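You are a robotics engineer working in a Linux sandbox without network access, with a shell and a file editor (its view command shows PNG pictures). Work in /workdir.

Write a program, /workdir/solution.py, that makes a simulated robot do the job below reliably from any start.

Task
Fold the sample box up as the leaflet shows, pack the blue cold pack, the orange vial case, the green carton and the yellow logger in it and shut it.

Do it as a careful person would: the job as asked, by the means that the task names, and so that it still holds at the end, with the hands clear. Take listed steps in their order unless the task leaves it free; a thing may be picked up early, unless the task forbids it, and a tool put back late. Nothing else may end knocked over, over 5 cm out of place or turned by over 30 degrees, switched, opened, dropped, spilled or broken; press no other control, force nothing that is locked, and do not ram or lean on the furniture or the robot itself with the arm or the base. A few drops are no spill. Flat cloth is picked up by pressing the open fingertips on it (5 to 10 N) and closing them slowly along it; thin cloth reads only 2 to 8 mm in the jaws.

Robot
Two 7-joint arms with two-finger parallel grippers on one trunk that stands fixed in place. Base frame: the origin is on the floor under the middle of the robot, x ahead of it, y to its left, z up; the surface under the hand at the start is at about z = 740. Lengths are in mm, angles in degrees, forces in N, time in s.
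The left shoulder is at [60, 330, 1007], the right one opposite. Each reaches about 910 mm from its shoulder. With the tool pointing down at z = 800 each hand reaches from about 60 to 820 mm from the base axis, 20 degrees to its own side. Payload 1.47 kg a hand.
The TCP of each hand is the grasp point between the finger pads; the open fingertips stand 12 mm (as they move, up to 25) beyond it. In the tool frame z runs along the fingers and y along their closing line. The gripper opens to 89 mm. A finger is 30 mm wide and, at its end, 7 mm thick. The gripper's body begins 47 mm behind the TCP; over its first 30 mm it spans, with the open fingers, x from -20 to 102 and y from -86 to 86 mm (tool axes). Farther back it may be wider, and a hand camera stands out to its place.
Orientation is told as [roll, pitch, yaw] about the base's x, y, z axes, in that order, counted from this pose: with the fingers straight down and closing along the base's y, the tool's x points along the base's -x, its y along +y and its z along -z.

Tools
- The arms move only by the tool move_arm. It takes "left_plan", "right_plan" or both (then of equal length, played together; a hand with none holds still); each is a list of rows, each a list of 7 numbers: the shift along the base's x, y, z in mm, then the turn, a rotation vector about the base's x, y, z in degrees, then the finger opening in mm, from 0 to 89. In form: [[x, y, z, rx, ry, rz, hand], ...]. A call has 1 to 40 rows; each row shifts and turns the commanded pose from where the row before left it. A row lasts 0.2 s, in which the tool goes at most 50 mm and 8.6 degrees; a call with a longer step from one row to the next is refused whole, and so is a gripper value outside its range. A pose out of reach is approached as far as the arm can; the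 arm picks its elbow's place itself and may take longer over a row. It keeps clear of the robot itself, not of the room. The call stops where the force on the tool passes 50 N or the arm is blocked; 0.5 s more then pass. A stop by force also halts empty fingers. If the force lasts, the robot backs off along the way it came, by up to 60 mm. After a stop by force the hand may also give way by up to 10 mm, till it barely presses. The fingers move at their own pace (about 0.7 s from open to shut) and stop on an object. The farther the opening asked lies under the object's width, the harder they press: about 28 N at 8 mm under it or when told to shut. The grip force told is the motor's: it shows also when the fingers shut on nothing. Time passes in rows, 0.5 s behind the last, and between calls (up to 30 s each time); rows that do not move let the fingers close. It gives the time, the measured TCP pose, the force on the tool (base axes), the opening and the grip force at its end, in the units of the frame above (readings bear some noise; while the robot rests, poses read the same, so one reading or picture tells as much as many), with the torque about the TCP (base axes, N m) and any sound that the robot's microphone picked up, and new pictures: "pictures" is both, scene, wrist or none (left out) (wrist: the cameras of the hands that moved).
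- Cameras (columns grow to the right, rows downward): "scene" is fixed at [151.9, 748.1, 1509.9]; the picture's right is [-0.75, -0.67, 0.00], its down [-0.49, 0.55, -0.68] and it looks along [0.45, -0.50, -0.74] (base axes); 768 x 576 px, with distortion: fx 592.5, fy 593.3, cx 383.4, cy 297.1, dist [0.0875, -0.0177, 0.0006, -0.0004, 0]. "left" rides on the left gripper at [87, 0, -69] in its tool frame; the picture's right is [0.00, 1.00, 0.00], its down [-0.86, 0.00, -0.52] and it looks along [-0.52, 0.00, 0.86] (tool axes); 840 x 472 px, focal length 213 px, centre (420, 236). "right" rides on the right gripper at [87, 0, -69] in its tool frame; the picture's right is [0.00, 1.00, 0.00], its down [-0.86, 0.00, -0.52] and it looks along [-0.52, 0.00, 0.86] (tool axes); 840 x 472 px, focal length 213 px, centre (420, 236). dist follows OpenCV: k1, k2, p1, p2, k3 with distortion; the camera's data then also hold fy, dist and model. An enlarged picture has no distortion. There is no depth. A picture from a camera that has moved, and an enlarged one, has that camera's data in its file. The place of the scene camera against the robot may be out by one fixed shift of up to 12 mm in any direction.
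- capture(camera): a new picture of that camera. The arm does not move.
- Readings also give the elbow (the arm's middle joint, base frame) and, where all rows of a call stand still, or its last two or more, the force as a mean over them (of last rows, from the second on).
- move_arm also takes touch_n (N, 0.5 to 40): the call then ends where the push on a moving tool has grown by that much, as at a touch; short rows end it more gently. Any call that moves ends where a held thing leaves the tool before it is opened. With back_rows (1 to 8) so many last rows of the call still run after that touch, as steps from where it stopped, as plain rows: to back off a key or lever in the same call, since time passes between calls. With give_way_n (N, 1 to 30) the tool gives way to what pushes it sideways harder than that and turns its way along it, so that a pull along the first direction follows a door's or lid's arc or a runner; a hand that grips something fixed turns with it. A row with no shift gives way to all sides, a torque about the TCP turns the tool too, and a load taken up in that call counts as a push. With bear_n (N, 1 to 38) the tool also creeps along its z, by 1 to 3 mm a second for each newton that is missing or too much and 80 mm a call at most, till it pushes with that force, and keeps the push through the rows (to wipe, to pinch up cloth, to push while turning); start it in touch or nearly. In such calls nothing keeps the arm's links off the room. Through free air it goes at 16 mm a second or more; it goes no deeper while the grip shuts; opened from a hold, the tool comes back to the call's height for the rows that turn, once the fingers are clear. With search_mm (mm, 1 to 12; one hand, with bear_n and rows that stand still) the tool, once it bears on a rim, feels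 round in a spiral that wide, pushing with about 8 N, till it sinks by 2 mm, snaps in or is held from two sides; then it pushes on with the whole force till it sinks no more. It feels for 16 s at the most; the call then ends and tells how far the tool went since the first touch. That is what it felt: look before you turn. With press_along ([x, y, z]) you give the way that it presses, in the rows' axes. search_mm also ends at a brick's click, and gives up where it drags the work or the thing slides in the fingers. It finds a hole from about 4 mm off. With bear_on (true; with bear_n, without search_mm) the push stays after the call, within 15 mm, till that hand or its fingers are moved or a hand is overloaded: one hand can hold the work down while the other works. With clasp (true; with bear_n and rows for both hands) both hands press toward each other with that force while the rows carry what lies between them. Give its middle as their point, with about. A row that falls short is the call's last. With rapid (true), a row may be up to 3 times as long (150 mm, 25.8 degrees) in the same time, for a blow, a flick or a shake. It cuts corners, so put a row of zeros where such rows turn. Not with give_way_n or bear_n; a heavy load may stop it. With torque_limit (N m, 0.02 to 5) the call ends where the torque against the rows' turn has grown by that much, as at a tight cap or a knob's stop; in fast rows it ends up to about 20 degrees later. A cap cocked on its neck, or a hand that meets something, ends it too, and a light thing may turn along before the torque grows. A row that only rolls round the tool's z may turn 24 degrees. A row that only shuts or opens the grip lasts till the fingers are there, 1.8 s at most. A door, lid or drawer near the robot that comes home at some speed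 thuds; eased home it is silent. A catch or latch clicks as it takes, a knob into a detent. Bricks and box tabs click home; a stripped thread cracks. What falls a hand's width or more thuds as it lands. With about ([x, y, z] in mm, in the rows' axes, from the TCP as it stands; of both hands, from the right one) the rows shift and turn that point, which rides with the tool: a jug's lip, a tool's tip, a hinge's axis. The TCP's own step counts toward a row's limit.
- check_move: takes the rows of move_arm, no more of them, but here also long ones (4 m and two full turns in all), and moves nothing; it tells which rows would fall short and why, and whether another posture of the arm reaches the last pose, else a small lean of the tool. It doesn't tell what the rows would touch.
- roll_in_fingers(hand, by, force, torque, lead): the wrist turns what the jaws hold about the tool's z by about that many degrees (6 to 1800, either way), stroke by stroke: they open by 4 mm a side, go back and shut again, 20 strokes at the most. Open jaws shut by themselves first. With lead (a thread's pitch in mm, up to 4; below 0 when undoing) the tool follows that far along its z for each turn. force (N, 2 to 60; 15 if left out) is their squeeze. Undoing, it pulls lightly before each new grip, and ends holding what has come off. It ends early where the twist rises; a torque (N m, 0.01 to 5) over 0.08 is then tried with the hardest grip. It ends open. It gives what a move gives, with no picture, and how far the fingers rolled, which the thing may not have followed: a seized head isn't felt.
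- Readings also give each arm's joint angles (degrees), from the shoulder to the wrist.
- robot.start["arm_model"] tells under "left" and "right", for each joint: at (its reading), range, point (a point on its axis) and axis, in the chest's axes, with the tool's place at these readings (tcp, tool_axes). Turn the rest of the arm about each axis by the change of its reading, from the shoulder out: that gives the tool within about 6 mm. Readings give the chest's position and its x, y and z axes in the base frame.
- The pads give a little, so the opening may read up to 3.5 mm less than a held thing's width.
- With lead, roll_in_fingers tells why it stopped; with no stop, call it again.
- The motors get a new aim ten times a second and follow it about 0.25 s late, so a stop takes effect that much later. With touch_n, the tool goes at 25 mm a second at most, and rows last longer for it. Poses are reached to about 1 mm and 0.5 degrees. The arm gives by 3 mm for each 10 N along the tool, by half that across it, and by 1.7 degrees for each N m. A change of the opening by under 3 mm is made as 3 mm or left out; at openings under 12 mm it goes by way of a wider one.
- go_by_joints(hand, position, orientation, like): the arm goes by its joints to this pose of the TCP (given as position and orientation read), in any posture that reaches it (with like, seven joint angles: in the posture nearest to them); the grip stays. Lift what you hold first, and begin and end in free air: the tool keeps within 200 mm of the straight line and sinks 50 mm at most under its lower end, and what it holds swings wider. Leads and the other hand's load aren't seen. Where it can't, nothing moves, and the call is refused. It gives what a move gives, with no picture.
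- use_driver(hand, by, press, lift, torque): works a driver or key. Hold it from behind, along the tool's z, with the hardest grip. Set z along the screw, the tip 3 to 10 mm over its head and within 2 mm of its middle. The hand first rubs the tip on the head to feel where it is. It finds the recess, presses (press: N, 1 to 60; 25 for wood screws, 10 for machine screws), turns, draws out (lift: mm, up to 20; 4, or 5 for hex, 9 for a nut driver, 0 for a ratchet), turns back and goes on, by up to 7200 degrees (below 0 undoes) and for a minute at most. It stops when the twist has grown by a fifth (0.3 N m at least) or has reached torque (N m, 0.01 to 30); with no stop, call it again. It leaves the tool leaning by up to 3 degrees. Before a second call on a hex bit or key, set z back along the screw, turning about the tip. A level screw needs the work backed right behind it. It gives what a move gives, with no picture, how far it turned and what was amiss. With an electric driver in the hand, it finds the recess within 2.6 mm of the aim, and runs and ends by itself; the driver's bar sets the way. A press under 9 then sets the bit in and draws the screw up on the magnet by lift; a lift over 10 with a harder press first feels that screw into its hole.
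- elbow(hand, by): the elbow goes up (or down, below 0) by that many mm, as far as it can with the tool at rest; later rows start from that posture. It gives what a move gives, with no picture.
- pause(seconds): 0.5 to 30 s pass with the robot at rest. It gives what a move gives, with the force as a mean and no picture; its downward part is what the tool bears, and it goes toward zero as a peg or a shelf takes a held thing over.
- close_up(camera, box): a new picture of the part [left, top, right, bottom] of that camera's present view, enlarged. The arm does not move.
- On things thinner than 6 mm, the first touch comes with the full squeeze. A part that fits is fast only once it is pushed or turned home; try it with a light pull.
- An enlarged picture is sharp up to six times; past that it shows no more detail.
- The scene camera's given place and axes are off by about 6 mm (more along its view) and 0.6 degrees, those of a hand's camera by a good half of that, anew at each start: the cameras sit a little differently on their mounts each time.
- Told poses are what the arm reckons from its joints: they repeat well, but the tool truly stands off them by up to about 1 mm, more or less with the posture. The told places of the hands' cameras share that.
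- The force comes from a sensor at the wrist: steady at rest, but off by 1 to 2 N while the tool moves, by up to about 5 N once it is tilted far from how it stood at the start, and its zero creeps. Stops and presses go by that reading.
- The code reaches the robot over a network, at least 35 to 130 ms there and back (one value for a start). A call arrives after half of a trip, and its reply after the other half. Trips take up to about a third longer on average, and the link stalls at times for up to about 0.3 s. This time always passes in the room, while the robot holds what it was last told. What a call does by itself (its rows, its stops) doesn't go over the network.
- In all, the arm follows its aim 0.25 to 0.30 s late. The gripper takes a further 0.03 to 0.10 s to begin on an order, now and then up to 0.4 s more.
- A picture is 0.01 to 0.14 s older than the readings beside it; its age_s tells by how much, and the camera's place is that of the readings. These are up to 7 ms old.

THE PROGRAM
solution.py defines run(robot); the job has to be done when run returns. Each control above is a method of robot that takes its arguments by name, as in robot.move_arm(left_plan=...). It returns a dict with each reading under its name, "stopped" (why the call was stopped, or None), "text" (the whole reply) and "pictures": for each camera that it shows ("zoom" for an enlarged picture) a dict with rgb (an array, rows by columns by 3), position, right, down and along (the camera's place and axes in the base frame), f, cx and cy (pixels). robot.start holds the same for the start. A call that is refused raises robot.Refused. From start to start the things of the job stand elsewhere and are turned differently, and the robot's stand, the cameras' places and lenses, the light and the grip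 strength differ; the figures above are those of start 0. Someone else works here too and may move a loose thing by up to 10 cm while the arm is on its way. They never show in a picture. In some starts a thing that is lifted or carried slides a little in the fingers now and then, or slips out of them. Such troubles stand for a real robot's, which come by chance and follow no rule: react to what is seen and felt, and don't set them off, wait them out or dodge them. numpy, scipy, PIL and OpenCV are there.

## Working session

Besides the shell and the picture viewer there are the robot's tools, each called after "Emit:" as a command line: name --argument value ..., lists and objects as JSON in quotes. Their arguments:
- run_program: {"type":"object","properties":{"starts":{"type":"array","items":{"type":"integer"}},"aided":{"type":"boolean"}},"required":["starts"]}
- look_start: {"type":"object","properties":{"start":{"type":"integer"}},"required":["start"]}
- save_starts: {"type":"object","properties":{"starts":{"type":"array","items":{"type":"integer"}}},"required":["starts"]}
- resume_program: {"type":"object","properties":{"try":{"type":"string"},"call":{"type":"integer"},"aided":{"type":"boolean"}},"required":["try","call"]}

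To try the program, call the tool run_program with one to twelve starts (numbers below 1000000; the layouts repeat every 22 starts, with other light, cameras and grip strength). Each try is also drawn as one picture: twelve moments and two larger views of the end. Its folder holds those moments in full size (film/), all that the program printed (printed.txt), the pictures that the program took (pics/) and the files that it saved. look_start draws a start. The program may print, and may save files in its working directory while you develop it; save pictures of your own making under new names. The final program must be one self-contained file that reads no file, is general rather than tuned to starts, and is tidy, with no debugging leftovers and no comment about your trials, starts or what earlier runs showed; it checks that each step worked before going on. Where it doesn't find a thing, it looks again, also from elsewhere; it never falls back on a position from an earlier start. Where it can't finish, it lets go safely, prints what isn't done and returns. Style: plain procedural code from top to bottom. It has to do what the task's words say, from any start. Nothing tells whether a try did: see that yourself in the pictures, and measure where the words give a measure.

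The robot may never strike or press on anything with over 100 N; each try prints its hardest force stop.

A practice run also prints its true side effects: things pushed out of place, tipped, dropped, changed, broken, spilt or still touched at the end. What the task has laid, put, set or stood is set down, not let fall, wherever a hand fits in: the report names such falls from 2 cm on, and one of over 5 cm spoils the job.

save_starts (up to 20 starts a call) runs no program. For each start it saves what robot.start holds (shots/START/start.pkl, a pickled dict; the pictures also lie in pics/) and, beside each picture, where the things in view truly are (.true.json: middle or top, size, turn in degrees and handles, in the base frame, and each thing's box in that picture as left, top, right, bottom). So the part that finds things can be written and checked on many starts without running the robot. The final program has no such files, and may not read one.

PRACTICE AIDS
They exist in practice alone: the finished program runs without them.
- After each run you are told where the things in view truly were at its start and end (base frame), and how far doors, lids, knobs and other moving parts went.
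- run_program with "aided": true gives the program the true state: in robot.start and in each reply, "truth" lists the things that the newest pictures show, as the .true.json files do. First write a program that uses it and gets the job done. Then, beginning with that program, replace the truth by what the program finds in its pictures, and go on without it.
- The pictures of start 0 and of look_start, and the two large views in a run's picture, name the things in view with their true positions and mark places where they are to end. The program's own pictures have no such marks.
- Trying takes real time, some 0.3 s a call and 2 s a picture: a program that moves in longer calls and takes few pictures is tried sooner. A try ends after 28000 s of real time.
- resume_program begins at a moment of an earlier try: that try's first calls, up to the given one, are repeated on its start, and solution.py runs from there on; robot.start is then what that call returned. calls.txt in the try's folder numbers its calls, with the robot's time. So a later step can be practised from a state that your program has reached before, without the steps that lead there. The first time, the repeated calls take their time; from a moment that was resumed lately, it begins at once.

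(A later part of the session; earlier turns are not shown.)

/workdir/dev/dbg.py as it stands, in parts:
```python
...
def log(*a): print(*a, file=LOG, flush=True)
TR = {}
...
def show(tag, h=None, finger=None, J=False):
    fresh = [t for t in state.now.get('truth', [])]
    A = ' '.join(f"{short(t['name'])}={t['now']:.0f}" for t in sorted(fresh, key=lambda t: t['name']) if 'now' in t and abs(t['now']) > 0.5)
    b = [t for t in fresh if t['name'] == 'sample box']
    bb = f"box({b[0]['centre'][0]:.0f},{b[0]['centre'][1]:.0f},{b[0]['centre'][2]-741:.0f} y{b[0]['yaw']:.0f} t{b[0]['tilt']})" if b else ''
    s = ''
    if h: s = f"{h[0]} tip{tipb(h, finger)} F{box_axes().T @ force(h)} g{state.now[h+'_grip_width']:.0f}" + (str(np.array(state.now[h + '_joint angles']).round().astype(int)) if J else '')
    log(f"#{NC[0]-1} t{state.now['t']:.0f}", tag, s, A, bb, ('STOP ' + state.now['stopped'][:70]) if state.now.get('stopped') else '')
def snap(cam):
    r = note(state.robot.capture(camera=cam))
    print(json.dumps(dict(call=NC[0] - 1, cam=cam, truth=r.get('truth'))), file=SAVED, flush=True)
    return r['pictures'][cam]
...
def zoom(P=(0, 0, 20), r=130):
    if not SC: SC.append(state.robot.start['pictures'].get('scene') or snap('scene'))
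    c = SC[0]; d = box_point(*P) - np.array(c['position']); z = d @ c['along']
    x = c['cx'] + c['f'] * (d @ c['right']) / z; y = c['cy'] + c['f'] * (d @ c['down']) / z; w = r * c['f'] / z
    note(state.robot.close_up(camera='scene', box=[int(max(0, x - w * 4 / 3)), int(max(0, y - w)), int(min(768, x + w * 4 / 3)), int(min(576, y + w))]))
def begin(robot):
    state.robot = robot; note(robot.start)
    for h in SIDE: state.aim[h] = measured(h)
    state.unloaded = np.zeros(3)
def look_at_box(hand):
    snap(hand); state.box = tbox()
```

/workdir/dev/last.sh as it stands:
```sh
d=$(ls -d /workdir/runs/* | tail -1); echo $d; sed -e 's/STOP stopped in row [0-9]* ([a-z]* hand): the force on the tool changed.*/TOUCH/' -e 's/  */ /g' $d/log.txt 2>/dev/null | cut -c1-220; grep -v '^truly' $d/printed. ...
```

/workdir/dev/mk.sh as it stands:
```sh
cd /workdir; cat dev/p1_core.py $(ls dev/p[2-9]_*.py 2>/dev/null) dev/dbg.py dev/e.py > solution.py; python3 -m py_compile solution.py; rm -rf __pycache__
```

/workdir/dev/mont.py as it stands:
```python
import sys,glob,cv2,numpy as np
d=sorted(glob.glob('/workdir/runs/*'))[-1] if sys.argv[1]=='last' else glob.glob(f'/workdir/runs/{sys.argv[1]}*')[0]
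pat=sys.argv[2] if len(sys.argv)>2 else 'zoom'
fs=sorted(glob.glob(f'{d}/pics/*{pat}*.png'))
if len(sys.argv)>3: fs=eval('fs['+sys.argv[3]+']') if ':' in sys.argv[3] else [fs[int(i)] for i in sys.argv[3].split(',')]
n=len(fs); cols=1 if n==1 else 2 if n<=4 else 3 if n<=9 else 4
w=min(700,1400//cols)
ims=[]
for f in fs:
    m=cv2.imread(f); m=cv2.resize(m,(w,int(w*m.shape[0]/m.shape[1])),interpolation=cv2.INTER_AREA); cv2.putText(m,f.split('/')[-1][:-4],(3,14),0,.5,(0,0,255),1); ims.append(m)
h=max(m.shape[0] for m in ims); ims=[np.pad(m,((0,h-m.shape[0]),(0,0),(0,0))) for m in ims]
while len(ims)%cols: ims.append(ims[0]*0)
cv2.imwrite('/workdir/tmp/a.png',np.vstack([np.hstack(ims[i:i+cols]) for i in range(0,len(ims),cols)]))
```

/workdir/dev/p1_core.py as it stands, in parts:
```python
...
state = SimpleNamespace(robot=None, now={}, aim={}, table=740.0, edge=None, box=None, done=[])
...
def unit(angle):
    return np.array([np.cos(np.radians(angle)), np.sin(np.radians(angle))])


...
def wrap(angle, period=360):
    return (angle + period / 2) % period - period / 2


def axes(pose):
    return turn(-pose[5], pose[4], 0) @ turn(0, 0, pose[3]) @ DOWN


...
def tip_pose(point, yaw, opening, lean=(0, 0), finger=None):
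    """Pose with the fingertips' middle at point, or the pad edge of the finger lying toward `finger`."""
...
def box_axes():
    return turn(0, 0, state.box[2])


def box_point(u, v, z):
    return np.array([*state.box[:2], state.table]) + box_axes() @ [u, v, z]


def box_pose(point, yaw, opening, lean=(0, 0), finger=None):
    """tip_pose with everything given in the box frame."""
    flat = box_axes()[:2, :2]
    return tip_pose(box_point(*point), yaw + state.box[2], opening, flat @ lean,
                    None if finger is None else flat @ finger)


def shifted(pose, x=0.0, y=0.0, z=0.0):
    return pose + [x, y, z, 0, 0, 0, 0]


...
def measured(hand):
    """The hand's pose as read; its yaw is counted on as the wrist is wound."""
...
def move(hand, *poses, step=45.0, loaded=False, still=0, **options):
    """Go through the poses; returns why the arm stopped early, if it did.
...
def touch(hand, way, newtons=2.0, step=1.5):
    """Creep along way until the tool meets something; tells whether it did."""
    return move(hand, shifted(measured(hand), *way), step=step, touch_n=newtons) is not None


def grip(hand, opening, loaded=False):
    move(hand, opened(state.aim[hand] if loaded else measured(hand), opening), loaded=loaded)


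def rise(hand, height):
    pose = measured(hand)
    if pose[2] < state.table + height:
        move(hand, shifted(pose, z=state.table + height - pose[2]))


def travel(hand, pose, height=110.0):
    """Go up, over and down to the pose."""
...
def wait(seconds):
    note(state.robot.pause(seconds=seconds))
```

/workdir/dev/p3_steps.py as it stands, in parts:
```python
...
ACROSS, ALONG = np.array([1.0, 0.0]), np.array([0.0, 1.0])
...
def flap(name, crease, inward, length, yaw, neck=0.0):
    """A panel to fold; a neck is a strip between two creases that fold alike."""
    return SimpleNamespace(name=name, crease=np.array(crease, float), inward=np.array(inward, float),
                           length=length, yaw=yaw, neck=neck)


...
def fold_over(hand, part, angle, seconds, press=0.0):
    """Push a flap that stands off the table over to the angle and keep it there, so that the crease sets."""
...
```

Emit:
resume_program --try "026_start2" --call 189 --aided true

```text
start 2: the program ran to its end; ended at 443 s after 41 calls; force stops 0; side effects: sendout lid is still touched; picture: runs/028_start2/film.png
truly, at the start (base frame, mm): sample box middle [575.0, 99.0, 741.0], turned 14.0 degrees; blue cold pack middle [610.0, -240.0, 750.0], turned -127.0 degrees; sample box inside top [575.0, 101.0, 743.0], turned 14.0 degrees; orange vial case middle [466.0, -117.0, 751.0], turned 153.0 degrees; green carton middle [722.0, -162.0, 751.0], turned -172.0 degrees; yellow logger middle [777.0, -251.0, 749.0], turned -8.0 degrees; sample box left back ear middle [425.0, 173.0, 741.0], turned to 0.0 degrees (shut 90.0, open 0.0); sample box left side middle [451.0, 69.0, 741.0], turned to 0.0 degrees (shut 90.0, open 0.0); sample box back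 wall middle [550.0, 204.0, 741.0], turned to -0.0 degrees (shut 90.0, open 0.0); sample box left lid wing middle [410.0, 280.0, 741.0], turned to 0.0 degrees (shut 90.0, open 0.0); sample box lid middle [525.0, 304.0, 741.0], turned to -0.0 degrees (shut 90.0, open 0.0); sample box left front ear middle [477.0, -36.0, 741.0], turned to -0.0 degrees (shut 90.0, open 0.0); sample box front wall middle [601.0, -6.0, 741.0], turned to -0.0 degrees (shut 90.0, open 0.0); sample box wall top middle [609.0, -35.0, 741.0], turned to -0.0 degrees (shut 90.0, open 0.0); sample box right back ear middle [674.0, 234.0, 741.0], turned to 0.0 degrees (shut 90.0, open 0.0); sample box lid flap middle [501.0, 400.0, 741.0], turned to 0.0 degrees (shut 90.0, open 0.0)
truly, at the end (base frame, mm): sample box middle [504.0, 59.0, 741.0], turned 0.0 degrees; blue cold pack middle [610.0, -240.0, 750.0], turned -127.0 degrees; sample box inside top [504.0, 60.0, 743.0], turned 0.0 degrees; orange vial case middle [466.0, -117.0, 751.0], turned 153.0 degrees; green carton middle [722.0, -162.0, 751.0], turned -172.0 degrees; yellow logger middle [777.0, -251.0, 749.0], turned -8.0 degrees; sample box lid flap middle [505.0, 8.0, 855.0], turned to 99.4 degrees (shut 90.0, open 0.0); sample box lid middle [504.0, 81.0, 835.0], turned to 64.4 degrees (shut 90.0, open 0.0); sample box wall top middle [505.0, -20.0, 795.0], turned to 88.3 degrees (shut 90.0, open 0.0); sample box left lid wing middle [410.0, 67.0, 819.0], turned to 98.1 degrees (shut 90.0, open 0.0); sample box right lid wing middle [600.0, 68.0, 819.0], turned to 93.9 degrees (shut 90.0, open 0.0); sample box inner wall middle [505.0, -16.0, 769.0], turned to 90.9 degrees (shut 90.0, open 0.0); sample box front wall middle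 [505.0, -23.0, 768.0], turned to 89.5 degrees (shut 90.0, open 0.0); sample box left side middle [403.0, 58.0, 768.0], turned to 90.5 degrees (shut 90.0, open 0.0); sample box right front ear middle [577.0, -20.0, 768.0], turned to 89.6 degrees (shut 90.0, open 0.0); sample box back wall middle [504.0, 143.0, 768.0], turned to 83.7 degrees (shut 90.0, open 0.0)
truly, parts that move: sample box left back ear turns from 90 (shut) to 0 (open) degrees: 0 at the start, 0 to 92 on the way, 92 at the end; sample box left side turns from 90 (shut) to 0 (open) degrees: 0 at the start, 0 to 91.4 on the way, 90.5 at the end; sample box back wall turns from 90 (shut) to 0 (open) degrees: -0 at the start, -0.1 to 90.5 on the way, 83.7 at the end; sample box left lid wing turns from 90 (shut) to 0 (open) degrees: 0 at the start, 0 to 98.3 on the way, 98.1 at the end; sample box lid turns from 90 (shut) to 0 (open) degrees: -0 at the start, -0.1 to 92.3 on the way, 64.4 at the end; sample box left front ear turns from 90 (shut) to 0 (open) degrees: -0 at the start, -0 to -0 on the way, -0 at the end; sample box front wall turns from 90 (shut) to 0 (open) degrees: -0 at the start, -0 to 89.5 on the way, 89.5 at the end; sample box wall top turns from 90 (shut) to 0 (open) degrees: -0 at the start, -0 to 88.3 on the way, 88.3 at the end
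```

```bash
cd /workdir && sh dev/last.sh | sed 's/fwall=90 //; s/inner=91 //; s/wall top=88 //'; python3 dev/mont.py last zoom -8:
```

```text
/workdir/runs/028_start2
[509. 74. -0.4]
['left_elbow', 'right_position', 'right_orientation', 'right_ft_force', 'right_still pressing with', 'right_torque', 'right_grip_width', 'right_finger_force', 'right_joint angles', 'right_elbow', 'chest position', 'chest
#5 t390 pinch r tip[-101.7 -29.5 39.6] F[ 0.3 -0.4 -0.9] g3[ 28 16 9 135 92 33 42] Lbear=92 Lwing=98 Lside=90 flap=100 Rbear=91 Rwing=97 Rside=89 box(505,69,1 y0 t0) 
#7 t396 pinch l tip[ 92.3 233.4 25.3] F[-1.1 1.4 0.2] g4[-16 28 8 115 42 42 48] Lbear=92 Lwing=98 Lside=90 flap=100 Rbear=91 Rwing=97 Rside=89 box(505,69,1 y0 t0) 
#8 t401 lifted l tip[ 94.8 72.8 157.7] F[-0.3 1.9 5.1] g6[ 46 47 -11 70 -39 95 134] bwall=74 Lbear=92 Lwing=98 Lside=91 lid=11 flap=100 Rbear=91 Rwing=93 Rside=89 box(507,65,3 y-2 t2) 
#12 t409 back l tip[ 93.7 182.9 118.6] F[-0.7 2.7 2.9] g5 bwall=36 Lbear=92 Lwing=98 Lside=91 lid=4 flap=100 Rbear=91 Rwing=96 Rside=89 box(506,68,3 y0 t1) 
#16 t412 free l tip[ 86.8 170. 237.1] F[ 0. 0.1 -1.1] g35 bwall=32 Lbear=92 Lside=91 lid=1 flap=100 Rfear=90 Rwing=94 box(504,70,1 y0 t1) 
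#18 t419 push l tip[ -0.9 179. 144.2] F[ 0.4 0.8 -0.5] g50[ 4 6 -13 127 46 64 54] bwall=58 Lbear=92 Lwing=98 Lside=91 lid=4 flap=100 Rwing=94 box(505,70,2 y0 t1) 
#20 t422 push l tip[ 0.4 68.4 174.3] F[-0.1 1.2 -0.7] g50[ 13 2 -5 127 46 56 69] bwall=90 Lbear=92 Lwing=98 Lside=91 lid=11 flap=100 Rwing=94 box(505,69,2 y0 t1) 
#22 t424 push l tip[ -0. -1.7 141.2] F[0. 1. 0.1] g50[ 21 7 1 124 34 45 89] bwall=90 Lbear=92 Lwing=98 Lside=90 lid=46 flap=100 Rwing=94 box(505,69,1 y0 t0) 
#26 t428 R off bwall=90 Lwing=98 Lside=90 lid=45 flap=100 Rbear=91 Rwing=94 box(504,66,0 y0 t0) 
#28 t431 push l tip[ -0.5 -29. 100.1] F[0.3 0.3 0.7] g50 bwall=90 Lwing=98 Lside=90 lid=67 flap=100 Rfear=90 Rwing=94 box(503,62,0 y0 t0) 
#31 t433 push l tip[ 0.1 -36.3 81.4] F[0.3 0.6 1. ] g50 bwall=90 Lwing=98 Lside=90 lid=78 flap=100 Rfear=90 Rwing=94 box(504,60,0 y0 t0) 
#34 t436 push l tip[ 0.7 -37.5 63. ] F[ 0.2 -0.1 0.8] g50 bwall=90 Lwing=98 Lside=90 lid=89 flap=99 Rfear=90 Rwing=94 box(505,59,0 y0 t0) 
#37 t438 press l tip[ 1.5 -37.9 56.4] F[-4.3 2.6 16. ] g52 bwall=90 Lwing=98 lid=92 flap=100 Rfear=90 Rwing=94 Rside=90 box(505,59,0 y0 t0) 
#40 t442 free bwall=84 Lwing=98 Lside=90 lid=64 flap=99 Rfear=90 Rwing=94 box(504,59,0 y0 t0) 
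```

View /workdir/tmp/a.png

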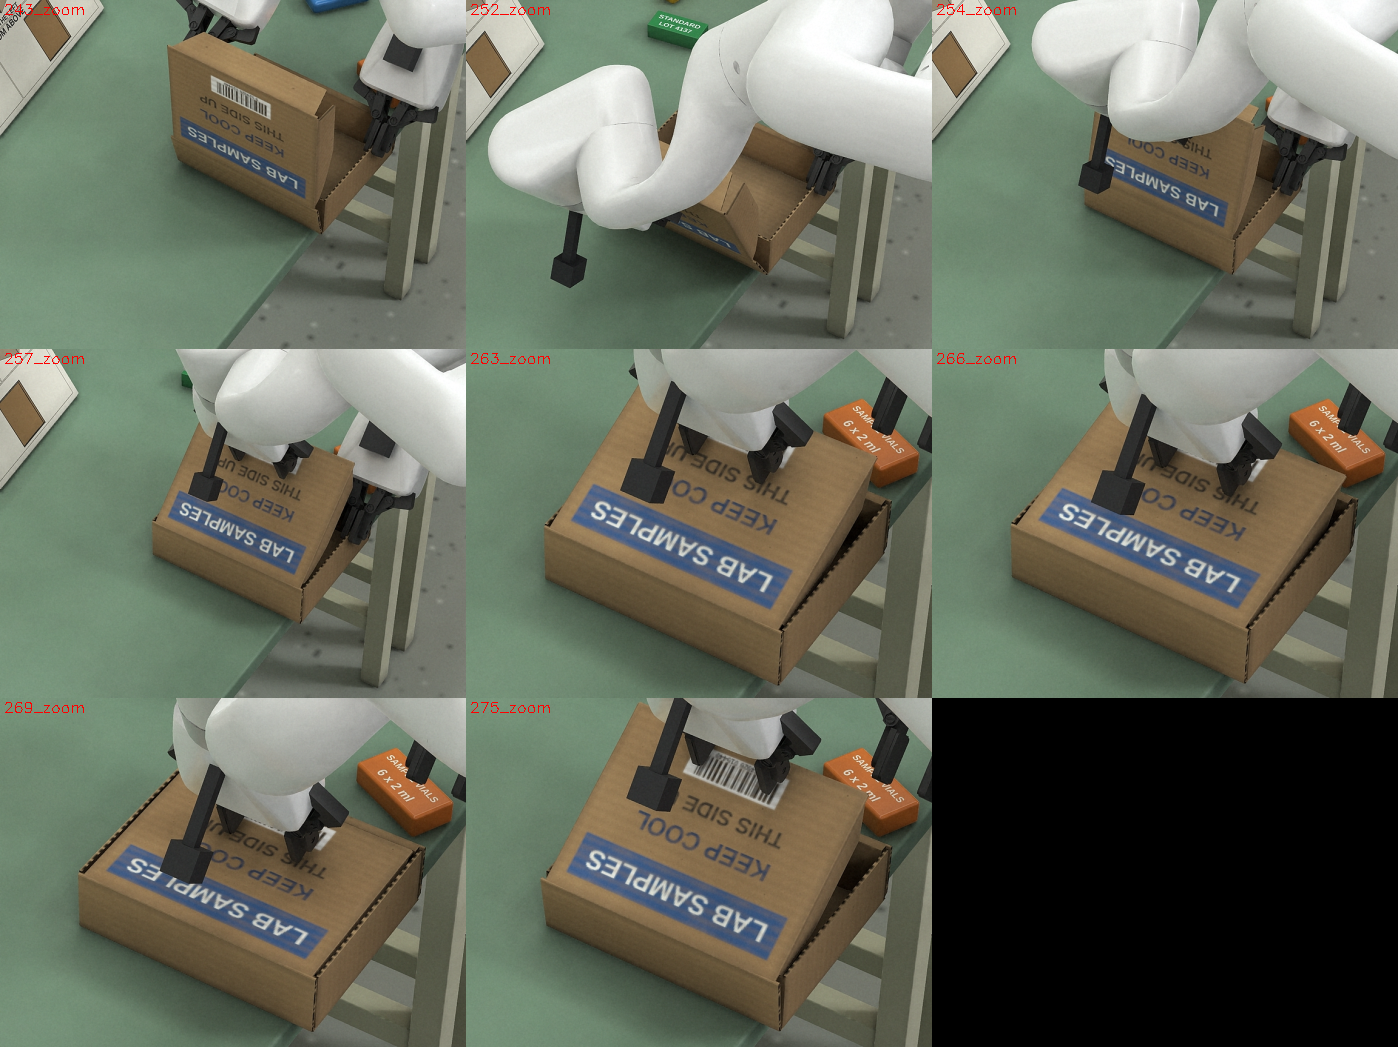

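```bash
cd /workdir
tail -7 runs/028_start2/calls.txt; cat > dev/e.py <<'EOF'
def run(robot):
    begin(robot); look_at_box('right'); log(state.box)
    down = measured('left'); down[2] += 4
    for secs in (0, 30, 60, 120):
        move('left', down, step=10, still=3)
        for k in range(secs // 30): wait(30)
        snap('right'); show('held %d' % secs, 'left')
        for z in (10, 30, 130):
            why = move('left', shifted(down, z=z), step=15, still=3); wait(1); snap('right'); show('up %d' % z, 'left'); log('    ', why, state.now['left_mean force'])
        wait(10); snap('right'); show('later')
    zoom((0, 0, 50), 130)
EOF
sh dev/mk.sh
```

```text
224 435.8 s close_up
225 437.6 s move_arm
226 437.7 s capture
227 438.8 s move_arm
228 442.4 s pause
229 442.5 s capture
230 442.6 s close_up
```

Emit:
resume_program --try "028_start2" --call 226 --aided true

```text
start 2: the program ran to its end; ended at 753 s after 62 calls; force stops 0; side effects: none; picture: runs/029_start2/film.png
truly, at the start (base frame, mm): sample box middle [575.0, 99.0, 741.0], turned 14.0 degrees; blue cold pack middle [610.0, -240.0, 750.0], turned -127.0 degrees; sample box inside top [575.0, 101.0, 743.0], turned 14.0 degrees; orange vial case middle [466.0, -117.0, 751.0], turned 153.0 degrees; green carton middle [722.0, -162.0, 751.0], turned -172.0 degrees; yellow logger middle [777.0, -251.0, 749.0], turned -8.0 degrees; sample box left back ear middle [425.0, 173.0, 741.0], turned to 0.0 degrees (shut 90.0, open 0.0); sample box left side middle [451.0, 69.0, 741.0], turned to 0.0 degrees (shut 90.0, open 0.0); sample box back wall middle [550.0, 204.0, 741.0], turned to -0.0 degrees (shut 90.0, open 0.0); sample box left lid wing middle [410.0, 280.0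, 741.0], turned to 0.0 degrees (shut 90.0, open 0.0); sample box lid middle [525.0, 304.0, 741.0], turned to -0.0 degrees (shut 90.0, open 0.0); sample box left front ear middle [477.0, -36.0, 741.0], turned to -0.0 degrees (shut 90.0, open 0.0); sample box front wall middle [601.0, -6.0, 741.0], turned to -0.0 degrees (shut 90.0, open 0.0); sample box wall top middle [609.0, -35.0, 741.0], turned to -0.0 degrees (shut 90.0, open 0.0); sample box right back ear middle [674.0, 234.0, 741.0], turned to 0.0 degrees (shut 90.0, open 0.0); sample box lid flap middle [501.0, 400.0, 741.0], turned to 0.0 degrees (shut 90.0, open 0.0)
truly, at the end (base frame, mm): sample box middle [504.0, 59.0, 741.0], turned 3.0 degrees; blue cold pack middle [610.0, -240.0, 750.0], turned -127.0 degrees; orange vial case middle [466.0, -117.0, 751.0], turned 153.0 degrees; green carton middle [722.0, -162.0, 751.0], turned -172.0 degrees; yellow logger middle [777.0, -251.0, 749.0], turned -8.0 degrees; sample box lid flap middle [501.0, 115.0, 921.0], turned to 100.4 degrees (shut 90.0, open 0.0); sample box wall top middle [508.0, -19.0, 795.0], turned to 88.3 degrees (shut 90.0, open 0.0); sample box front wall middle [508.0, -23.0, 768.0], turned to 89.5 degrees (shut 90.0, open 0.0); sample box inner wall middle [508.0, -15.0, 769.0], turned to 90.9 degrees (shut 90.0, open 0.0); sample box left side middle [403.0, 55.0, 768.0], turned to 90.5 degrees (shut 90.0, open 0.0); sample box lid middle [500.0, 155.0, 856.0], turned to 54.5 degrees (shut 90.0, open 0.0); sample box left lid wing middle [407.0, 130.0, 854.0], turned to 98.1 degrees (shut 90.0, open 0.0); sample box right lid wing middle [596.0, 139.0, 854.0], turned to 93.9 degrees (shut 90.0, open 0.0); sample box right side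 middle [606.0, 64.0, 768.0], turned to 89.5 degrees (shut 90.0, open 0.0); sample box left back ear middle [429.0, 134.0, 768.0], turned to 89.6 degrees (shut 90.0, open 0.0); sample box right back ear middle [573.0, 140.0, 768.0], turned to 91.2 degrees (shut 90.0, open 0.0)
truly, parts that move: sample box left back ear turns from 90 (shut) to 0 (open) degrees: 0 at the start, 0 to 92 on the way, 89.6 at the end; sample box left side turns from 90 (shut) to 0 (open) degrees: 0 at the start, 0 to 91.4 on the way, 90.5 at the end; sample box back wall turns from 90 (shut) to 0 (open) degrees: -0 at the start, -0.1 to 90.5 on the way, 86.3 at the end; sample box left lid wing turns from 90 (shut) to 0 (open) degrees: 0 at the start, 0 to 98.3 on the way, 98.1 at the end; sample box lid turns from 90 (shut) to 0 (open) degrees: -0 at the start, -0.1 to 92.3 on the way, 54.5 at the end; sample box left front ear turns from 90 (shut) to 0 (open) degrees: -0 at the start, -0 to -0 on the way, -0 at the end; sample box front wall turns from 90 (shut) to 0 (open) degrees: -0 at the start, -0 to 89.5 on the way, 89.5 at the end; sample box wall top turns from 90 (shut) to 0 (open) degrees: -0 at the start, -0 to 88.3 on the way, 88.3 at the end
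```

```bash
cd /workdir && sh dev/last.sh | sed 's/fwall=90 //; s/inner=91 //; s/wall top=88 //'
```

```text
/workdir/runs/029_start2
[505. 59. 0.]
#3 t439 held 0 l tip[ 0.9 -26.6 56.5] F[-1.8 2.1 8.8] g50 bwall=90 Lwing=98 Lside=90 lid=92 flap=100 Rbear=91 Rwing=94 Rside=90 box(505,59,0 y0 t0) 
#6 t443 up 10 l tip[ -0.5 -27.1 65.6] F[0.1 0.6 0.3] g48 bwall=89 Lbear=92 Lwing=98 Lside=90 lid=88 flap=100 Rwing=94 Rside=90 box(504,60,0 y0 t0) 
 None [-0.1, 0.4, 0.53]
#9 t446 up 30 l tip[ 0.3 -26.8 89.7] F[0.1 0.4 0.2] g52 bwall=86 Lwing=98 Lside=90 lid=78 flap=99 Rbear=90 Rwing=94 Rside=90 box(504,59,0 y0 t0) 
 None [0.02, 0.42, 0.36]
#12 t451 up 130 l tip[ 0.2 -26.7 189.9] F[-0.2 0.3 -0.3] g52 Lbear=90 Lwing=98 Lside=90 lid=53 flap=99 Rbear=89 Rwing=94 Rside=90 box(504,59,0 y0 t0) 
 None [-0.14, 0.19, -0.3]
#14 t462 later Lbear=90 Lwing=98 Lside=90 lid=53 flap=99 Rbear=89 Rwing=94 Rside=90 box(504,59,0 y0 t0) 
#17 t496 held 30 l tip[ 0.4 -26.5 61. ] F[0.4 0.3 1.9] g52 Lbear=90 Lwing=98 Lside=90 lid=71 flap=128 Rbear=93 Rwing=94 Rside=90 box(505,60,0 y1 t0) 
#20 t499 up 10 l tip[ 0. -26.9 69.8] F[ 0.1 -0.2 0.5] g52 Lbear=90 Lwing=98 Lside=90 lid=65 flap=124 Rbear=91 Rwing=94 Rside=90 box(504,61,0 y1 t0) 
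 None [0.04, -0.03, 0.39]
#23 t503 up 30 l tip[ 0.3 -26.8 90.5] F[-0.1 -0.3 0. ] g52 Lbear=90 Lwing=98 Lside=90 lid=59 flap=108 Rbear=91 Rwing=94 Rside=90 box(505,59,0 y1 t0) 
 None [0.09, -0.07, 0.09]
#26 t507 up 130 l tip[ 0.2 -26.7 190.3] F[-0.2 -0.1 -0.4] g52 Lbear=90 Lwing=98 Lside=90 lid=54 flap=100 Rbear=91 Rwing=94 Rside=90 box(505,59,0 y1 t0) 
 None [-0.12, 0.01, -0.32]
#28 t518 later Lbear=90 Lwing=98 Lside=90 lid=54 flap=100 Rbear=91 Rwing=94 Rside=90 box(505,59,0 y1 t0) 
#32 t583 held 60 l tip[ 0.8 -26.9 60.7] F[0. 0.5 1.9] g52 Lbear=90 Lwing=98 Lside=90 lid=70 flap=128 Rbear=92 Rwing=94 Rside=90 box(505,60,0 y1 t0) 
#35 t586 up 10 l tip[ 0.2 -26.7 69.8] F[-0.5 -0.3 0.1] g52 Lbear=90 Lwing=98 Lside=90 lid=65 flap=125 Rbear=91 Rwing=94 Rside=90 box(504,60,0 y2 t0) 
 None [-0.23, -0.13, 0.25]
#38 t590 up 30 l tip[ 0.5 -26.7 90.3] F[-0.5 0.3 -0.4] g52 Lbear=90 Lwing=98 Lside=90 lid=59 flap=108 Rbear=91 Rwing=94 Rside=90 box(504,59,0 y2 t0) 
 None [-0.21, 0.21, -0.12]
#41 t594 up 130 l tip[ 0.4 -26.6 190.5] F[-0.1 -0.1 -0.6] g52 Lbear=90 Lwing=98 Lside=90 lid=54 flap=100 Rbear=91 Rwing=94 Rside=90 box(504,59,0 y2 t0) 
 None [-0.18, 0.0, -0.53]
#43 t605 later Lbear=90 Lwing=98 Lside=90 lid=54 flap=100 Rbear=91 Rwing=94 Rside=90 box(504,59,0 y2 t0) 
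#49 t731 held 120 l tip[ 0.9 -26.4 60.7] F[-0.4 0.1 1.6] g52 Lbear=90 Lwing=98 Lside=90 lid=71 flap=128 Rbear=92 Rwing=94 Rside=90 box(505,59,0 y2 t0) 
#52 t734 up 10 l tip[ 0.1 -27.2 69.8] F[-0.3 -0.1 0.2] g52 Lbear=90 Lwing=98 Lside=90 lid=65 flap=124 Rbear=91 Rwing=94 Rside=90 box(504,60,0 y3 t0) 
 None [-0.21, -0.15, 0.23]
#55 t738 up 30 l tip[ 0.8 -26.7 89.6] F[-0.3 -0.3 0. ] g52 Lbear=90 Lwing=98 Lside=90 lid=59 flap=108 Rbear=91 Rwing=94 Rside=90 box(504,59,0 y3 t0) 
 None [-0.19, 0.16, -0.05]
#58 t742 up 130 l tip[ 0.5 -26.5 190.6] F[-0.3 0.2 -0.3] g52 Lbear=90 Lwing=98 Lside=90 lid=54 flap=100 Rbear=91 Rwing=94 Rside=90 box(504,59,0 y3 t0) 
 None [-0.33, 0.42, -0.25]
#60 t753 later Lbear=90 Lwing=98 Lside=90 lid=54 flap=100 Rbear=91 Rwing=94 Rside=90 box(504,59,0 y3 t0) 
```

```bash
cd /workdir
cat > dev/p4_pack.py <<'EOF'

# ---------------------------------------------------------------- packing

def thing(name, size, place, squeeze=6.0):
    return SimpleNamespace(name=name, size=np.array(size, float), place=np.array(place, float), squeeze=squeeze, at=None)


THINGS = [thing("blue cold pack", (85, 50, 20), (-41, 30)), thing("orange vial case", (80, 40, 22), (43, -28)),
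          thing("green carton", (75, 35, 22), (-42, -31), squeeze=3.0), thing("yellow logger", (62, 34, 18), (45, 35))]


def pack(item):
    width = item.size[1]
    x, y, angle = item.at
    yaw = wrap(angle, 180) - 180
    take = tip_pose(np.array([x, y, state.table + 4]), yaw, width + 24)
    travel("right", shifted(take, z=70), height=130)
    snap("right")
    move("right", take)
    grip("right", width - item.squeeze)
    show('gripped', 'right'); log('   grip', state.now['right_grip_width'], state.now['right_finger_force'])
    above = box_pose((*item.place, 75), -180, width - item.squeeze)
    travel("right", above, height=110)
    snap("right")
    move("right", shifted(above, z=-58))
    touch("right", (0, 0, -14), 3)
    show('set', 'right')
    grip("right", width + 7)
    rise("right", 120)
    snap("right")
    log('   ', item.name, box_axes().T @ (np.array(TR[item.name]['centre']) - box_point(0, 0, 0)), TR[item.name]['yaw'])
EOF
cat > dev/p5_lid.py <<'EOF'

# ---------------------------------------------------------------- the lid

def lid_point(total, radius, off=0.0):
    """(v, z) of a point on the lid, or `off` mm outside it, when the back wall and then the lid have turned by `total`."""
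    hinge = np.array([81.5, 1.5]) + 53 * unit(min(total, 90))
    return hinge + radius * unit(total) + off * unit(total - 90)


def hold_side_wall():
    travel("right", box_pose((-101.5, -30, 40), -270, 35, -45 * ALONG), height=130)
    grip("right", 0)


def let_go_side_wall():
    grip("right", 30)
    move("right", shifted(measured("right"), *(box_axes() @ [0, -70, 70])))


def raise_back_wall():
    def pose(total, opening):
        return box_pose((94, *lid_point(total, 100, -24)), 270, opening, (30 - total) * ALONG - 8 * ACROSS)

    hold_side_wall()
    travel("left", pose(0, 35), height=130)
    grip("left", 0)
    move("left", *[pose(total, 0) for total in np.linspace(0, 85, 18)], still=2)
    show('lifted', 'left')
    wait(5)
    move("left", *[pose(total, 0) for total in np.linspace(80, 40, 9)], loaded=True)
    grip("left", 35)
    move("left", shifted(measured("left"), *(-70 * axes(measured("left"))[:, 2])))
    rise("left", 260)
    let_go_side_wall()


def lid_pose(total):
    v, z = lid_point(total, 120, np.interp(total, [0, 50, 140, 180], [25, 15, 2, 8]))
    return box_pose((0, v, max(z, 22)), 270, 50, np.interp(total, [90, 150], [40, 20]) * ALONG)
EOF
cat > dev/e.py <<'EOF'
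def titem(item):
    t = TR[item.name]; item.at = (*t['centre'][:2], t['yaw'] + (90 if t['size'][0] < t['size'][1] else 0))
def run(robot):
    begin(robot); look_at_box('right'); log(state.box)
    part = flap("flap", (0, 288), -ALONG, 43, 180)
    move('left', shifted(measured('left'), y=34), step=12)
    fold_over('left', part, 152, 8)
    look_at_box('left'); show('flap done', 'left')
    rise('right', 130); look_at_box('right')
    raise_back_wall()
    travel('left', tip_pose([480, 420, 980], 270, 50))
    look_at_box('right'); show('raised')
    travel('right', tip_pose([600, -150, 950], -180, 89)); snap('right'); snap('scene')
    for item in THINGS:
        titem(item); pack(item)
    look_at_box('right'); zoom()
    hold_side_wall()
    travel('left', shifted(lid_pose(15), y=70), height=240)
    move('left', *[lid_pose(t) for t in np.arange(15, 136, 5)], still=2); show('push', 'left')
    let_go_side_wall(); look_at_box('right'); show('R off')
    move('left', *[lid_pose(t) for t in np.arange(135, 156, 5)], still=2); look_at_box('right'); show('push', 'left')
    tuck = lambda v: box_pose((0, v, 76), -270, 40, -55 * ALONG)
    travel('right', tuck(-115), height=100)
    look_at_box('right'); show('ready', 'right'); zoom((0, -20, 60), 130)
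EOF
sh dev/mk.sh
```

```text
(no output)
```

Emit:
resume_program --try "026_start2" --call 183 --aided true

```text
start 2: the program ran to its end; ended at 506 s after 84 calls; force stops 0; side effects: sendout lid is still touched; picture: runs/030_start2/film.png
truly, at the start (base frame, mm): sample box middle [575.0, 99.0, 741.0], turned 14.0 degrees; blue cold pack middle [610.0, -240.0, 750.0], turned -127.0 degrees; sample box inside top [575.0, 101.0, 743.0], turned 14.0 degrees; orange vial case middle [466.0, -117.0, 751.0], turned 153.0 degrees; green carton middle [722.0, -162.0, 751.0], turned -172.0 degrees; yellow logger middle [777.0, -251.0, 749.0], turned -8.0 degrees; sample box left back ear middle [425.0, 173.0, 741.0], turned to 0.0 degrees (shut 90.0, open 0.0); sample box left side middle [451.0, 69.0, 741.0], turned to 0.0 degrees (shut 90.0, open 0.0); sample box back wall middle [550.0, 204.0, 741.0], turned to -0.0 degrees (shut 90.0, open 0.0); sample box left lid wing middle [410.0, 280.0, 741.0], turned to 0.0 degrees (shut 90.0, open 0.0); sample box lid middle [525.0, 304.0, 741.0], turned to -0.0 degrees (shut 90.0, open 0.0); sample box left front ear middle [477.0, -36.0, 741.0], turned to -0.0 degrees (shut 90.0, open 0.0); sample box front wall middle [601.0, -6.0, 741.0], turned to -0.0 degrees (shut 90.0, open 0.0); sample box wall top middle [609.0, -35.0, 741.0], turned to -0.0 degrees (shut 90.0, open 0.0); sample box right back ear middle [674.0, 234.0, 741.0], turned to 0.0 degrees (shut 90.0, open 0.0); sample box lid flap middle [501.0, 400.0, 741.0], turned to 0.0 degrees (shut 90.0, open 0.0)
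truly, at the end (base frame, mm): sample box middle [502.0, 62.0, 741.0], turned -1.0 degrees; blue cold pack middle [460.0, 95.0, 753.0], turned 179.0 degrees; green carton middle [459.0, 35.0, 754.0], turned 179.0 degrees; sample box lid middle [502.0, 74.0, 828.0], turned to 64.0 degrees (shut 90.0, open 0.0); sample box lid flap middle [500.0, -5.0, 841.0], turned to 87.4 degrees (shut 90.0, open 0.0); sample box wall top middle [500.0, -16.0, 795.0], turned to 88.3 degrees (shut 90.0, open 0.0); sample box front wall middle [500.0, -20.0, 768.0], turned to 89.5 degrees (shut 90.0, open 0.0); sample box inner wall middle [500.0, -12.0, 769.0], turned to 90.9 degrees (shut 90.0, open 0.0); sample box left lid wing middle [408.0, 64.0, 811.0], turned to 98.2 degrees (shut 90.0, open 0.0); sample box right lid wing middle [597.0, 61.0, 811.0], turned to 94.5 degrees (shut 90.0, open 0.0); sample box back wall middle [503.0, 144.0, 768.0], turned to 90.5 degrees (shut 90.0, open 0.0); sample box left side middle [400.0, 64.0, 768.0], turned to 90.1 degrees (shut 90.0, open 0.0); sample box right side middle [604.0, 60.0, 768.0], turned to 89.2 degrees (shut 90.0, open 0.0); sample box right back ear middle [576.0, 139.0, 768.0], turned to 90.0 degrees (shut 90.0, open 0.0); sample box left back ear middle [431.0, 142.0, 768.0], turned to 90.1 degrees (shut 90.0, open 0.0); leaflet middle [925.0, 175.0, 873.0], turned -81.0 degrees
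truly, parts that move: sample box left back ear turns from 90 (shut) to 0 (open) degrees: 0 at the start, 0 to 92.2 on the way, 90.1 at the end; sample box left side turns from 90 (shut) to 0 (open) degrees: 0 at the start, 0 to 91.3 on the way, 90.1 at the end; sample box back wall turns from 90 (shut) to 0 (open) degrees: -0 at the start, -0.1 to 90.5 on the way, 90.5 at the end; sample box left lid wing turns from 90 (shut) to 0 (open) degrees: 0 at the start, -2 to 164.7 on the way, 98.2 at the end; sample box lid turns from 90 (shut) to 0 (open) degrees: -0 at the start, -0.4 to 64.1 on the way, 64 at the end; sample box left front ear turns from 90 (shut) to 0 (open) degrees: -0 at the start, -0 to -0 on the way, -0 at the end; sample box front wall turns from 90 (shut) to 0 (open) degrees: -0 at the start, -0 to 89.5 on the way, 89.5 at the end; sample box wall top turns from 90 (shut) to 0 (open) degrees: -0 at the start, -0 to 89.5 on the way, 88.3 at the end
```

```bash
cd /workdir && sh dev/last.sh | sed 's/fwall=90 //; s/inner=91 //; s/wall top=88 //; s/[LR][bf]ear=9. //g'; python3 dev/mont.py last "" -6:; tail -1 $(ls -d runs/* | tail -1)/calls.txt
```

```text
/workdir/runs/030_start2
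[509. 74. -0.4]
#3 t373 over l tip[ 1.1 264.1 18.5] F[-0.1 2. 3.3] g30 Lwing=98 Lside=90 flap=146 Rwing=97 Rside=89 box(509,74,1 y0 t0) 
#6 t384 flap done l tip[ 0. 279.9 89.9] F[ 0.1 -0.2 -0.5] g30 Lwing=98 Lside=90 flap=87 Rwing=97 Rside=89 box(509,74,1 y0 t0) 
#13 t401 lifted l tip[ 94.9 73.3 158.3] F[-0.9 1.8 5.2] g6 bwall=73 Lwing=98 Lside=91 lid=12 flap=87 Rwing=93 Rside=89 box(504,61,3 y-2 t2) 
#22 t417 raised bwall=31 Lwing=98 Lside=91 flap=87 Rwing=94 Rside=89 box(502,67,0 y0 t0) 
#29 t427 gripped r tip[ 109. -307.6 1.2] F[ 0.5 -1.5 7.5] g50 bwall=31 Lwing=98 flap=87 Rwing=94 Rside=89 box(502,67,0 y0 t0) 
 grip 50.2 19.4
#33 t434 set r tip[-41.1 30.3 4.1] F[-0.2 -0.2 -0.1] g50 bwall=31 Lside=91 flap=87 Rside=89 box(502,67,0 y0 t0) 
 blue cold pack [-42. 30. 13.] -180.0
#40 t442 gripped r tip[ -35.7 -184.2 0.8] F[0. 1.2 2.9] g40 Lwing=98 Lside=91 flap=87 Rwing=94 Rside=89 box(502,67,0 y0 t0) 
 grip 39.9 16.2
#44 t449 set r tip[ 42.6 -29.3 4.2] F[-0.2 -0.1 1. ] g40 bwall=31 Lside=91 flap=87 Rwing=94 Rside=89 box(502,67,0 y0 t0) TOUCH
 orange vial case [ 43. -32. 14.] 179.0
#51 t457 gripped r tip[ 219.7 -227.9 1.1] F[ 0.1 -0.1 0.5] g35 Lwing=98 flap=87 Rwing=94 Rside=89 box(503,64,0 y-1 t0) 
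 grip 34.6 7.4
#55 t463 set r tip[-41.6 -30.8 4.4] F[0. 0. 0.5] g35 bwall=31 Lwing=98 Lside=91 flap=87 Rside=89 box(503,64,0 y-1 t0) TOUCH
 green carton [-42. -31. 14.] 180.0
#62 t474 gripped r tip[ 275.5 -317.8 3.1] F[ 0.2 -0.1 2.3] g34 bwall=31 Lwing=98 flap=87 Rwing=94 Rside=89 box(503,64,0 y-1 t0) 
 grip 34.0 16.6
#66 t482 set r tip[45.2 35. 6.3] F[0.3 0.1 0.5] g34 bwall=31 Lside=91 Rwing=94 Rside=89 box(503,64,0 y-1 t0) TOUCH
 yellow logger [42. 36. 12.] -90.0
#76 t500 push l tip[ 0.1 -1.9 142.8] F[-0.5 1.1 0.2] g50 bwall=90 Lwing=98 Lside=90 lid=46 flap=87 Rwing=94 box(502,64,1 y-1 t0) 
#79 t502 R off bwall=90 Lwing=98 Lside=90 lid=46 flap=87 Rwing=94 box(502,64,0 y-1 t0) 
#81 t504 push l tip[ -0.5 -23.2 108.4] F[-0.3 0.4 0.6] g50 bwall=90 Lwing=98 Lside=90 lid=64 flap=87 Rwing=94 Rside=89 box(502,62,0 y-1 t0) 
#83 t506 ready r tip[ 0.9 -115.4 76.3] F[ 0.4 -0.1 -0.9] g40 bwall=90 Lwing=98 Lside=90 lid=64 flap=87 Rwing=94 Rside=89 box(502,62,0 y-1 t0) 
267 506.1 s close_up
```

View /workdir/tmp/a.png

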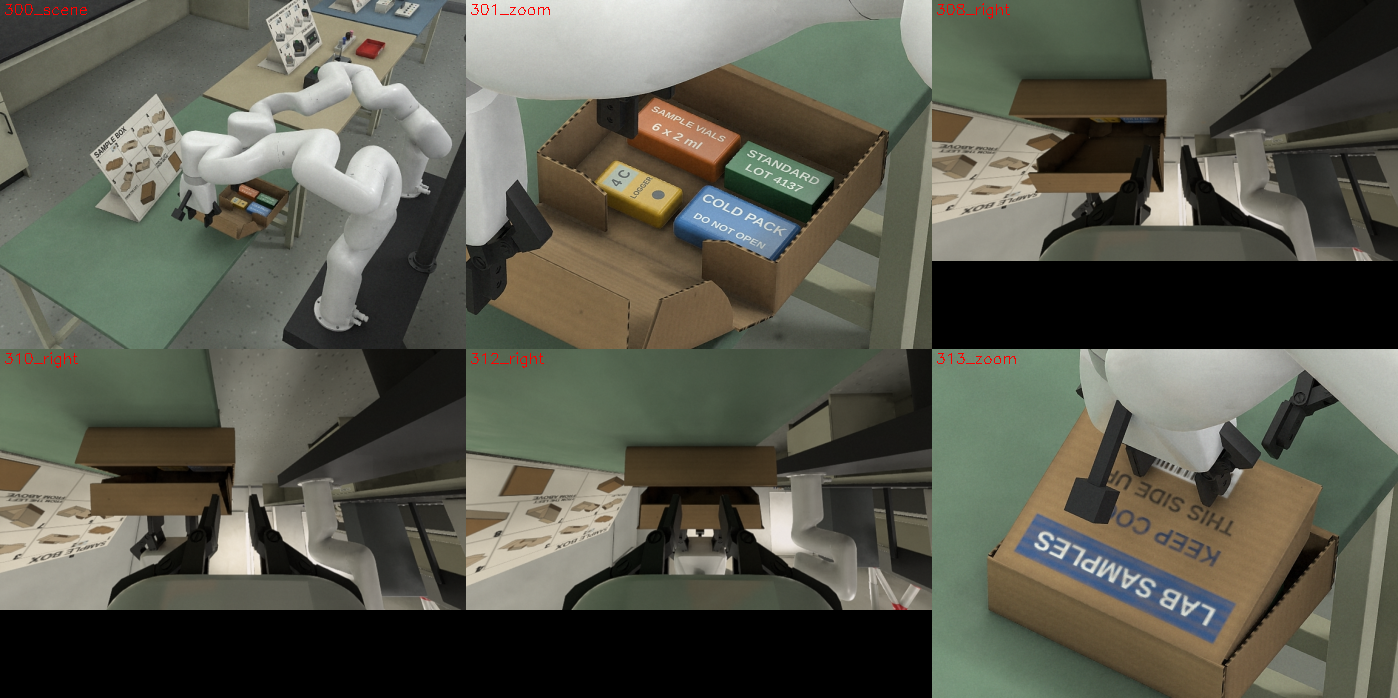

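```bash
cd /workdir
cat > dev/e.py <<'EOF'
def run(robot):
    begin(robot); look_at_box('right'); log(state.box)
    tuck = lambda v: box_pose((0, v, 73), -270, 40, -55 * ALONG)
    move('left', *[lid_pose(t) for t in (157, 159, 161.5)], still=2); look_at_box('right'); show('push', 'left')
    move('right', tuck(-100), tuck(-72), step=8, still=2); snap('right'); show('tuck', 'right'); zoom((0, -20, 60), 130)
    move('left', *[lid_pose(t) for t in (164, 166, 168)], still=2); snap('right'); show('push', 'left')
    move('right', tuck(-125)); look_at_box('right'); show('R back', 'left')
    move('left', *[lid_pose(t) for t in np.arange(170, 181, 2.5)], still=2); snap('right'); show('push', 'left')
    move('left', still=6, bear_n=15, press_along=[0, 0, -1]); snap('right'); show('press', 'left')
    wait(10)
    down = measured('left')
    for z in (10, 30, 100):
        why = move('left', shifted(down, z=z), step=15, still=3); wait(1); snap('right'); show('up %d' % z, 'left')
    wait(20); snap('right'); show('later'); zoom((0, 0, 50), 130)
EOF
sh dev/mk.sh
```

```text
(no output)
```

Emit:
resume_program --try "030_start2" --call 267 --aided true

```text
start 2: the program ran to its end; ended at 559 s after 28 calls; force stops 0; side effects: none; picture: runs/031_start2/film.png
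truly, at the start (base frame, mm): sample box middle [575.0, 99.0, 741.0], turned 14.0 degrees; blue cold pack middle [610.0, -240.0, 750.0], turned -127.0 degrees; sample box inside top [575.0, 101.0, 743.0], turned 14.0 degrees; orange vial case middle [466.0, -117.0, 751.0], turned 153.0 degrees; green carton middle [722.0, -162.0, 751.0], turned -172.0 degrees; yellow logger middle [777.0, -251.0, 749.0], turned -8.0 degrees; sample box left back ear middle [425.0, 173.0, 741.0], turned to 0.0 degrees (shut 90.0, open 0.0); sample box left side middle [451.0, 69.0, 741.0], turned to 0.0 degrees (shut 90.0, open 0.0); sample box back wall middle [550.0, 204.0, 741.0], turned to -0.0 degrees (shut 90.0, open 0.0); sample box left lid wing middle [410.0, 280.0, 741.0], turned to 0.0 degrees (shut 90.0, open 0.0); sample box lid middle [525.0, 304.0, 741.0], turned to -0.0 degrees (shut 90.0, open 0.0); sample box left front ear middle [477.0, -36.0, 741.0], turned to -0.0 degrees (shut 90.0, open 0.0); sample box front wall middle [601.0, -6.0, 741.0], turned to -0.0 degrees (shut 90.0, open 0.0); sample box wall top middle [609.0, -35.0, 741.0], turned to -0.0 degrees (shut 90.0, open 0.0); sample box right back ear middle [674.0, 234.0, 741.0], turned to 0.0 degrees (shut 90.0, open 0.0); sample box lid flap middle [501.0, 400.0, 741.0], turned to 0.0 degrees (shut 90.0, open 0.0)
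truly, at the end (base frame, mm): sample box middle [502.0, 62.0, 741.0], turned -1.0 degrees; sample box wall top middle [501.0, -16.0, 795.0], turned to 88.3 degrees (shut 90.0, open 0.0); sample box lid flap middle [501.0, -6.0, 805.0], turned to 92.9 degrees (shut 90.0, open 0.0); sample box front wall middle [501.0, -20.0, 768.0], turned to 89.5 degrees (shut 90.0, open 0.0); sample box inner wall middle [501.0, -12.0, 769.0], turned to 90.9 degrees (shut 90.0, open 0.0); sample box lid middle [503.0, 72.0, 811.0], turned to 81.0 degrees (shut 90.0, open 0.0); sample box left lid wing middle [408.0, 66.0, 792.0], turned to 98.1 degrees (shut 90.0, open 0.0); sample box right lid wing middle [598.0, 63.0, 792.0], turned to 94.5 degrees (shut 90.0, open 0.0); sample box right side middle [604.0, 60.0, 768.0], turned to 89.5 degrees (shut 90.0, open 0.0); sample box left side middle [401.0, 64.0, 768.0], turned to 90.1 degrees (shut 90.0, open 0.0); sample box back wall middle [504.0, 145.0, 768.0], turned to 86.6 degrees (shut 90.0, open 0.0); sample box left back ear middle [432.0, 142.0, 768.0], turned to 89.4 degrees (shut 90.0, open 0.0); leaflet middle [925.0, 175.0, 873.0], turned -81.0 degrees
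truly, parts that move: sample box left back ear turns from 90 (shut) to 0 (open) degrees: 0 at the start, 0 to 92 on the way, 89.4 at the end; sample box left side turns from 90 (shut) to 0 (open) degrees: 0 at the start, 0 to 91.3 on the way, 90.1 at the end; sample box back wall turns from 90 (shut) to 0 (open) degrees: -0 at the start, -0.1 to 90.5 on the way, 86.6 at the end; sample box left lid wing turns from 90 (shut) to 0 (open) degrees: 0 at the start, 0 to 98.3 on the way, 98.1 at the end; sample box lid turns from 90 (shut) to 0 (open) degrees: -0 at the start, -0.4 to 92.3 on the way, 81 at the end; sample box left front ear turns from 90 (shut) to 0 (open) degrees: -0 at the start, -0 to -0 on the way, -0 at the end; sample box front wall turns from 90 (shut) to 0 (open) degrees: -0 at the start, -0 to 89.5 on the way, 89.5 at the end; sample box wall top turns from 90 (shut) to 0 (open) degrees: -0 at the start, -0 to 88.3 on the way, 88.3 at the end
```

```bash
cd /workdir && sh dev/last.sh | sed 's/fwall=90 //; s/inner=91 //; s/wall top=88 //; s/[LR][bf]ear=9. //g'; python3 dev/mont.py last "zoom" -2:; tail -1 $(ls -d runs/* | tail -1)/calls.txt
```

```text
/workdir/runs/031_start2
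[502. 62. -1.1]
#3 t508 push l tip[ -0.3 -31.4 97.9] F[ 0. -0.1 1. ] g50 bwall=90 Lwing=98 Lside=90 lid=70 flap=87 Rwing=94 Rside=89 box(502,62,0 y-1 t0) 
#5 t510 tuck r tip[ -0.2 -72.2 72.9] F[ 1.4 -2.7 -1.6] g40 bwall=90 Lwing=98 Lside=90 lid=70 flap=113 Rwing=94 Rside=89 box(502,62,0 y-1 t0) 
#9 t512 push l tip[ 1. -33.9 89.2] F[-1.5 4.1 7. ] g50 bwall=90 Lwing=98 Lside=90 lid=74 flap=123 Rwing=94 Rside=89 box(502,62,0 y-1 t0) 
#11 t513 R back l tip[ -0.7 -35.3 84.9] F[-0.6 0.6 0.4] g50 bwall=90 Lwing=98 Lside=90 lid=77 flap=98 Rwing=94 Rside=89 box(502,62,0 y-1 t0) 
#13 t516 push l tip[ 0.8 -38.8 63.2] F[-0. 0.1 0.9] g50 bwall=90 Lwing=98 Lside=90 lid=89 flap=91 Rwing=94 Rside=89 box(502,62,0 y-1 t0) 
#15 t518 press l tip[ 1.2 -39. 56.6] F[-4.8 1.5 14.4] g52 bwall=90 Lwing=98 Lside=90 lid=92 flap=88 Rwing=94 Rside=90 box(502,62,0 y-1 t0) 
#19 t531 up 10 l tip[ 1.3 -38.7 58. ] F[0. 0. 0.5] g50 bwall=90 Lwing=98 Lside=90 lid=92 flap=88 Rwing=94 Rside=90 box(502,62,0 y-1 t0) 
#22 t534 up 30 l tip[ 1.6 -38.8 86.1] F[-0.1 0.1 -0.6] g50 bwall=87 Lbear=89 Lwing=98 Lside=90 lid=81 flap=93 Rwing=94 Rside=90 box(502,62,0 y-1 t0) 
#25 t538 up 100 l tip[ 1.2 -39. 156.1] F[ 0. -0.2 -0.6] g50 bwall=87 Lbear=89 Lwing=98 Lside=90 lid=81 flap=93 Rwing=94 Rside=90 box(502,62,0 y-1 t0) 
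#27 t559 later bwall=87 Lbear=89 Lwing=98 Lside=90 lid=81 flap=93 Rwing=94 Rside=90 box(502,62,0 y-1 t0) 
295 559.0 s close_up
```

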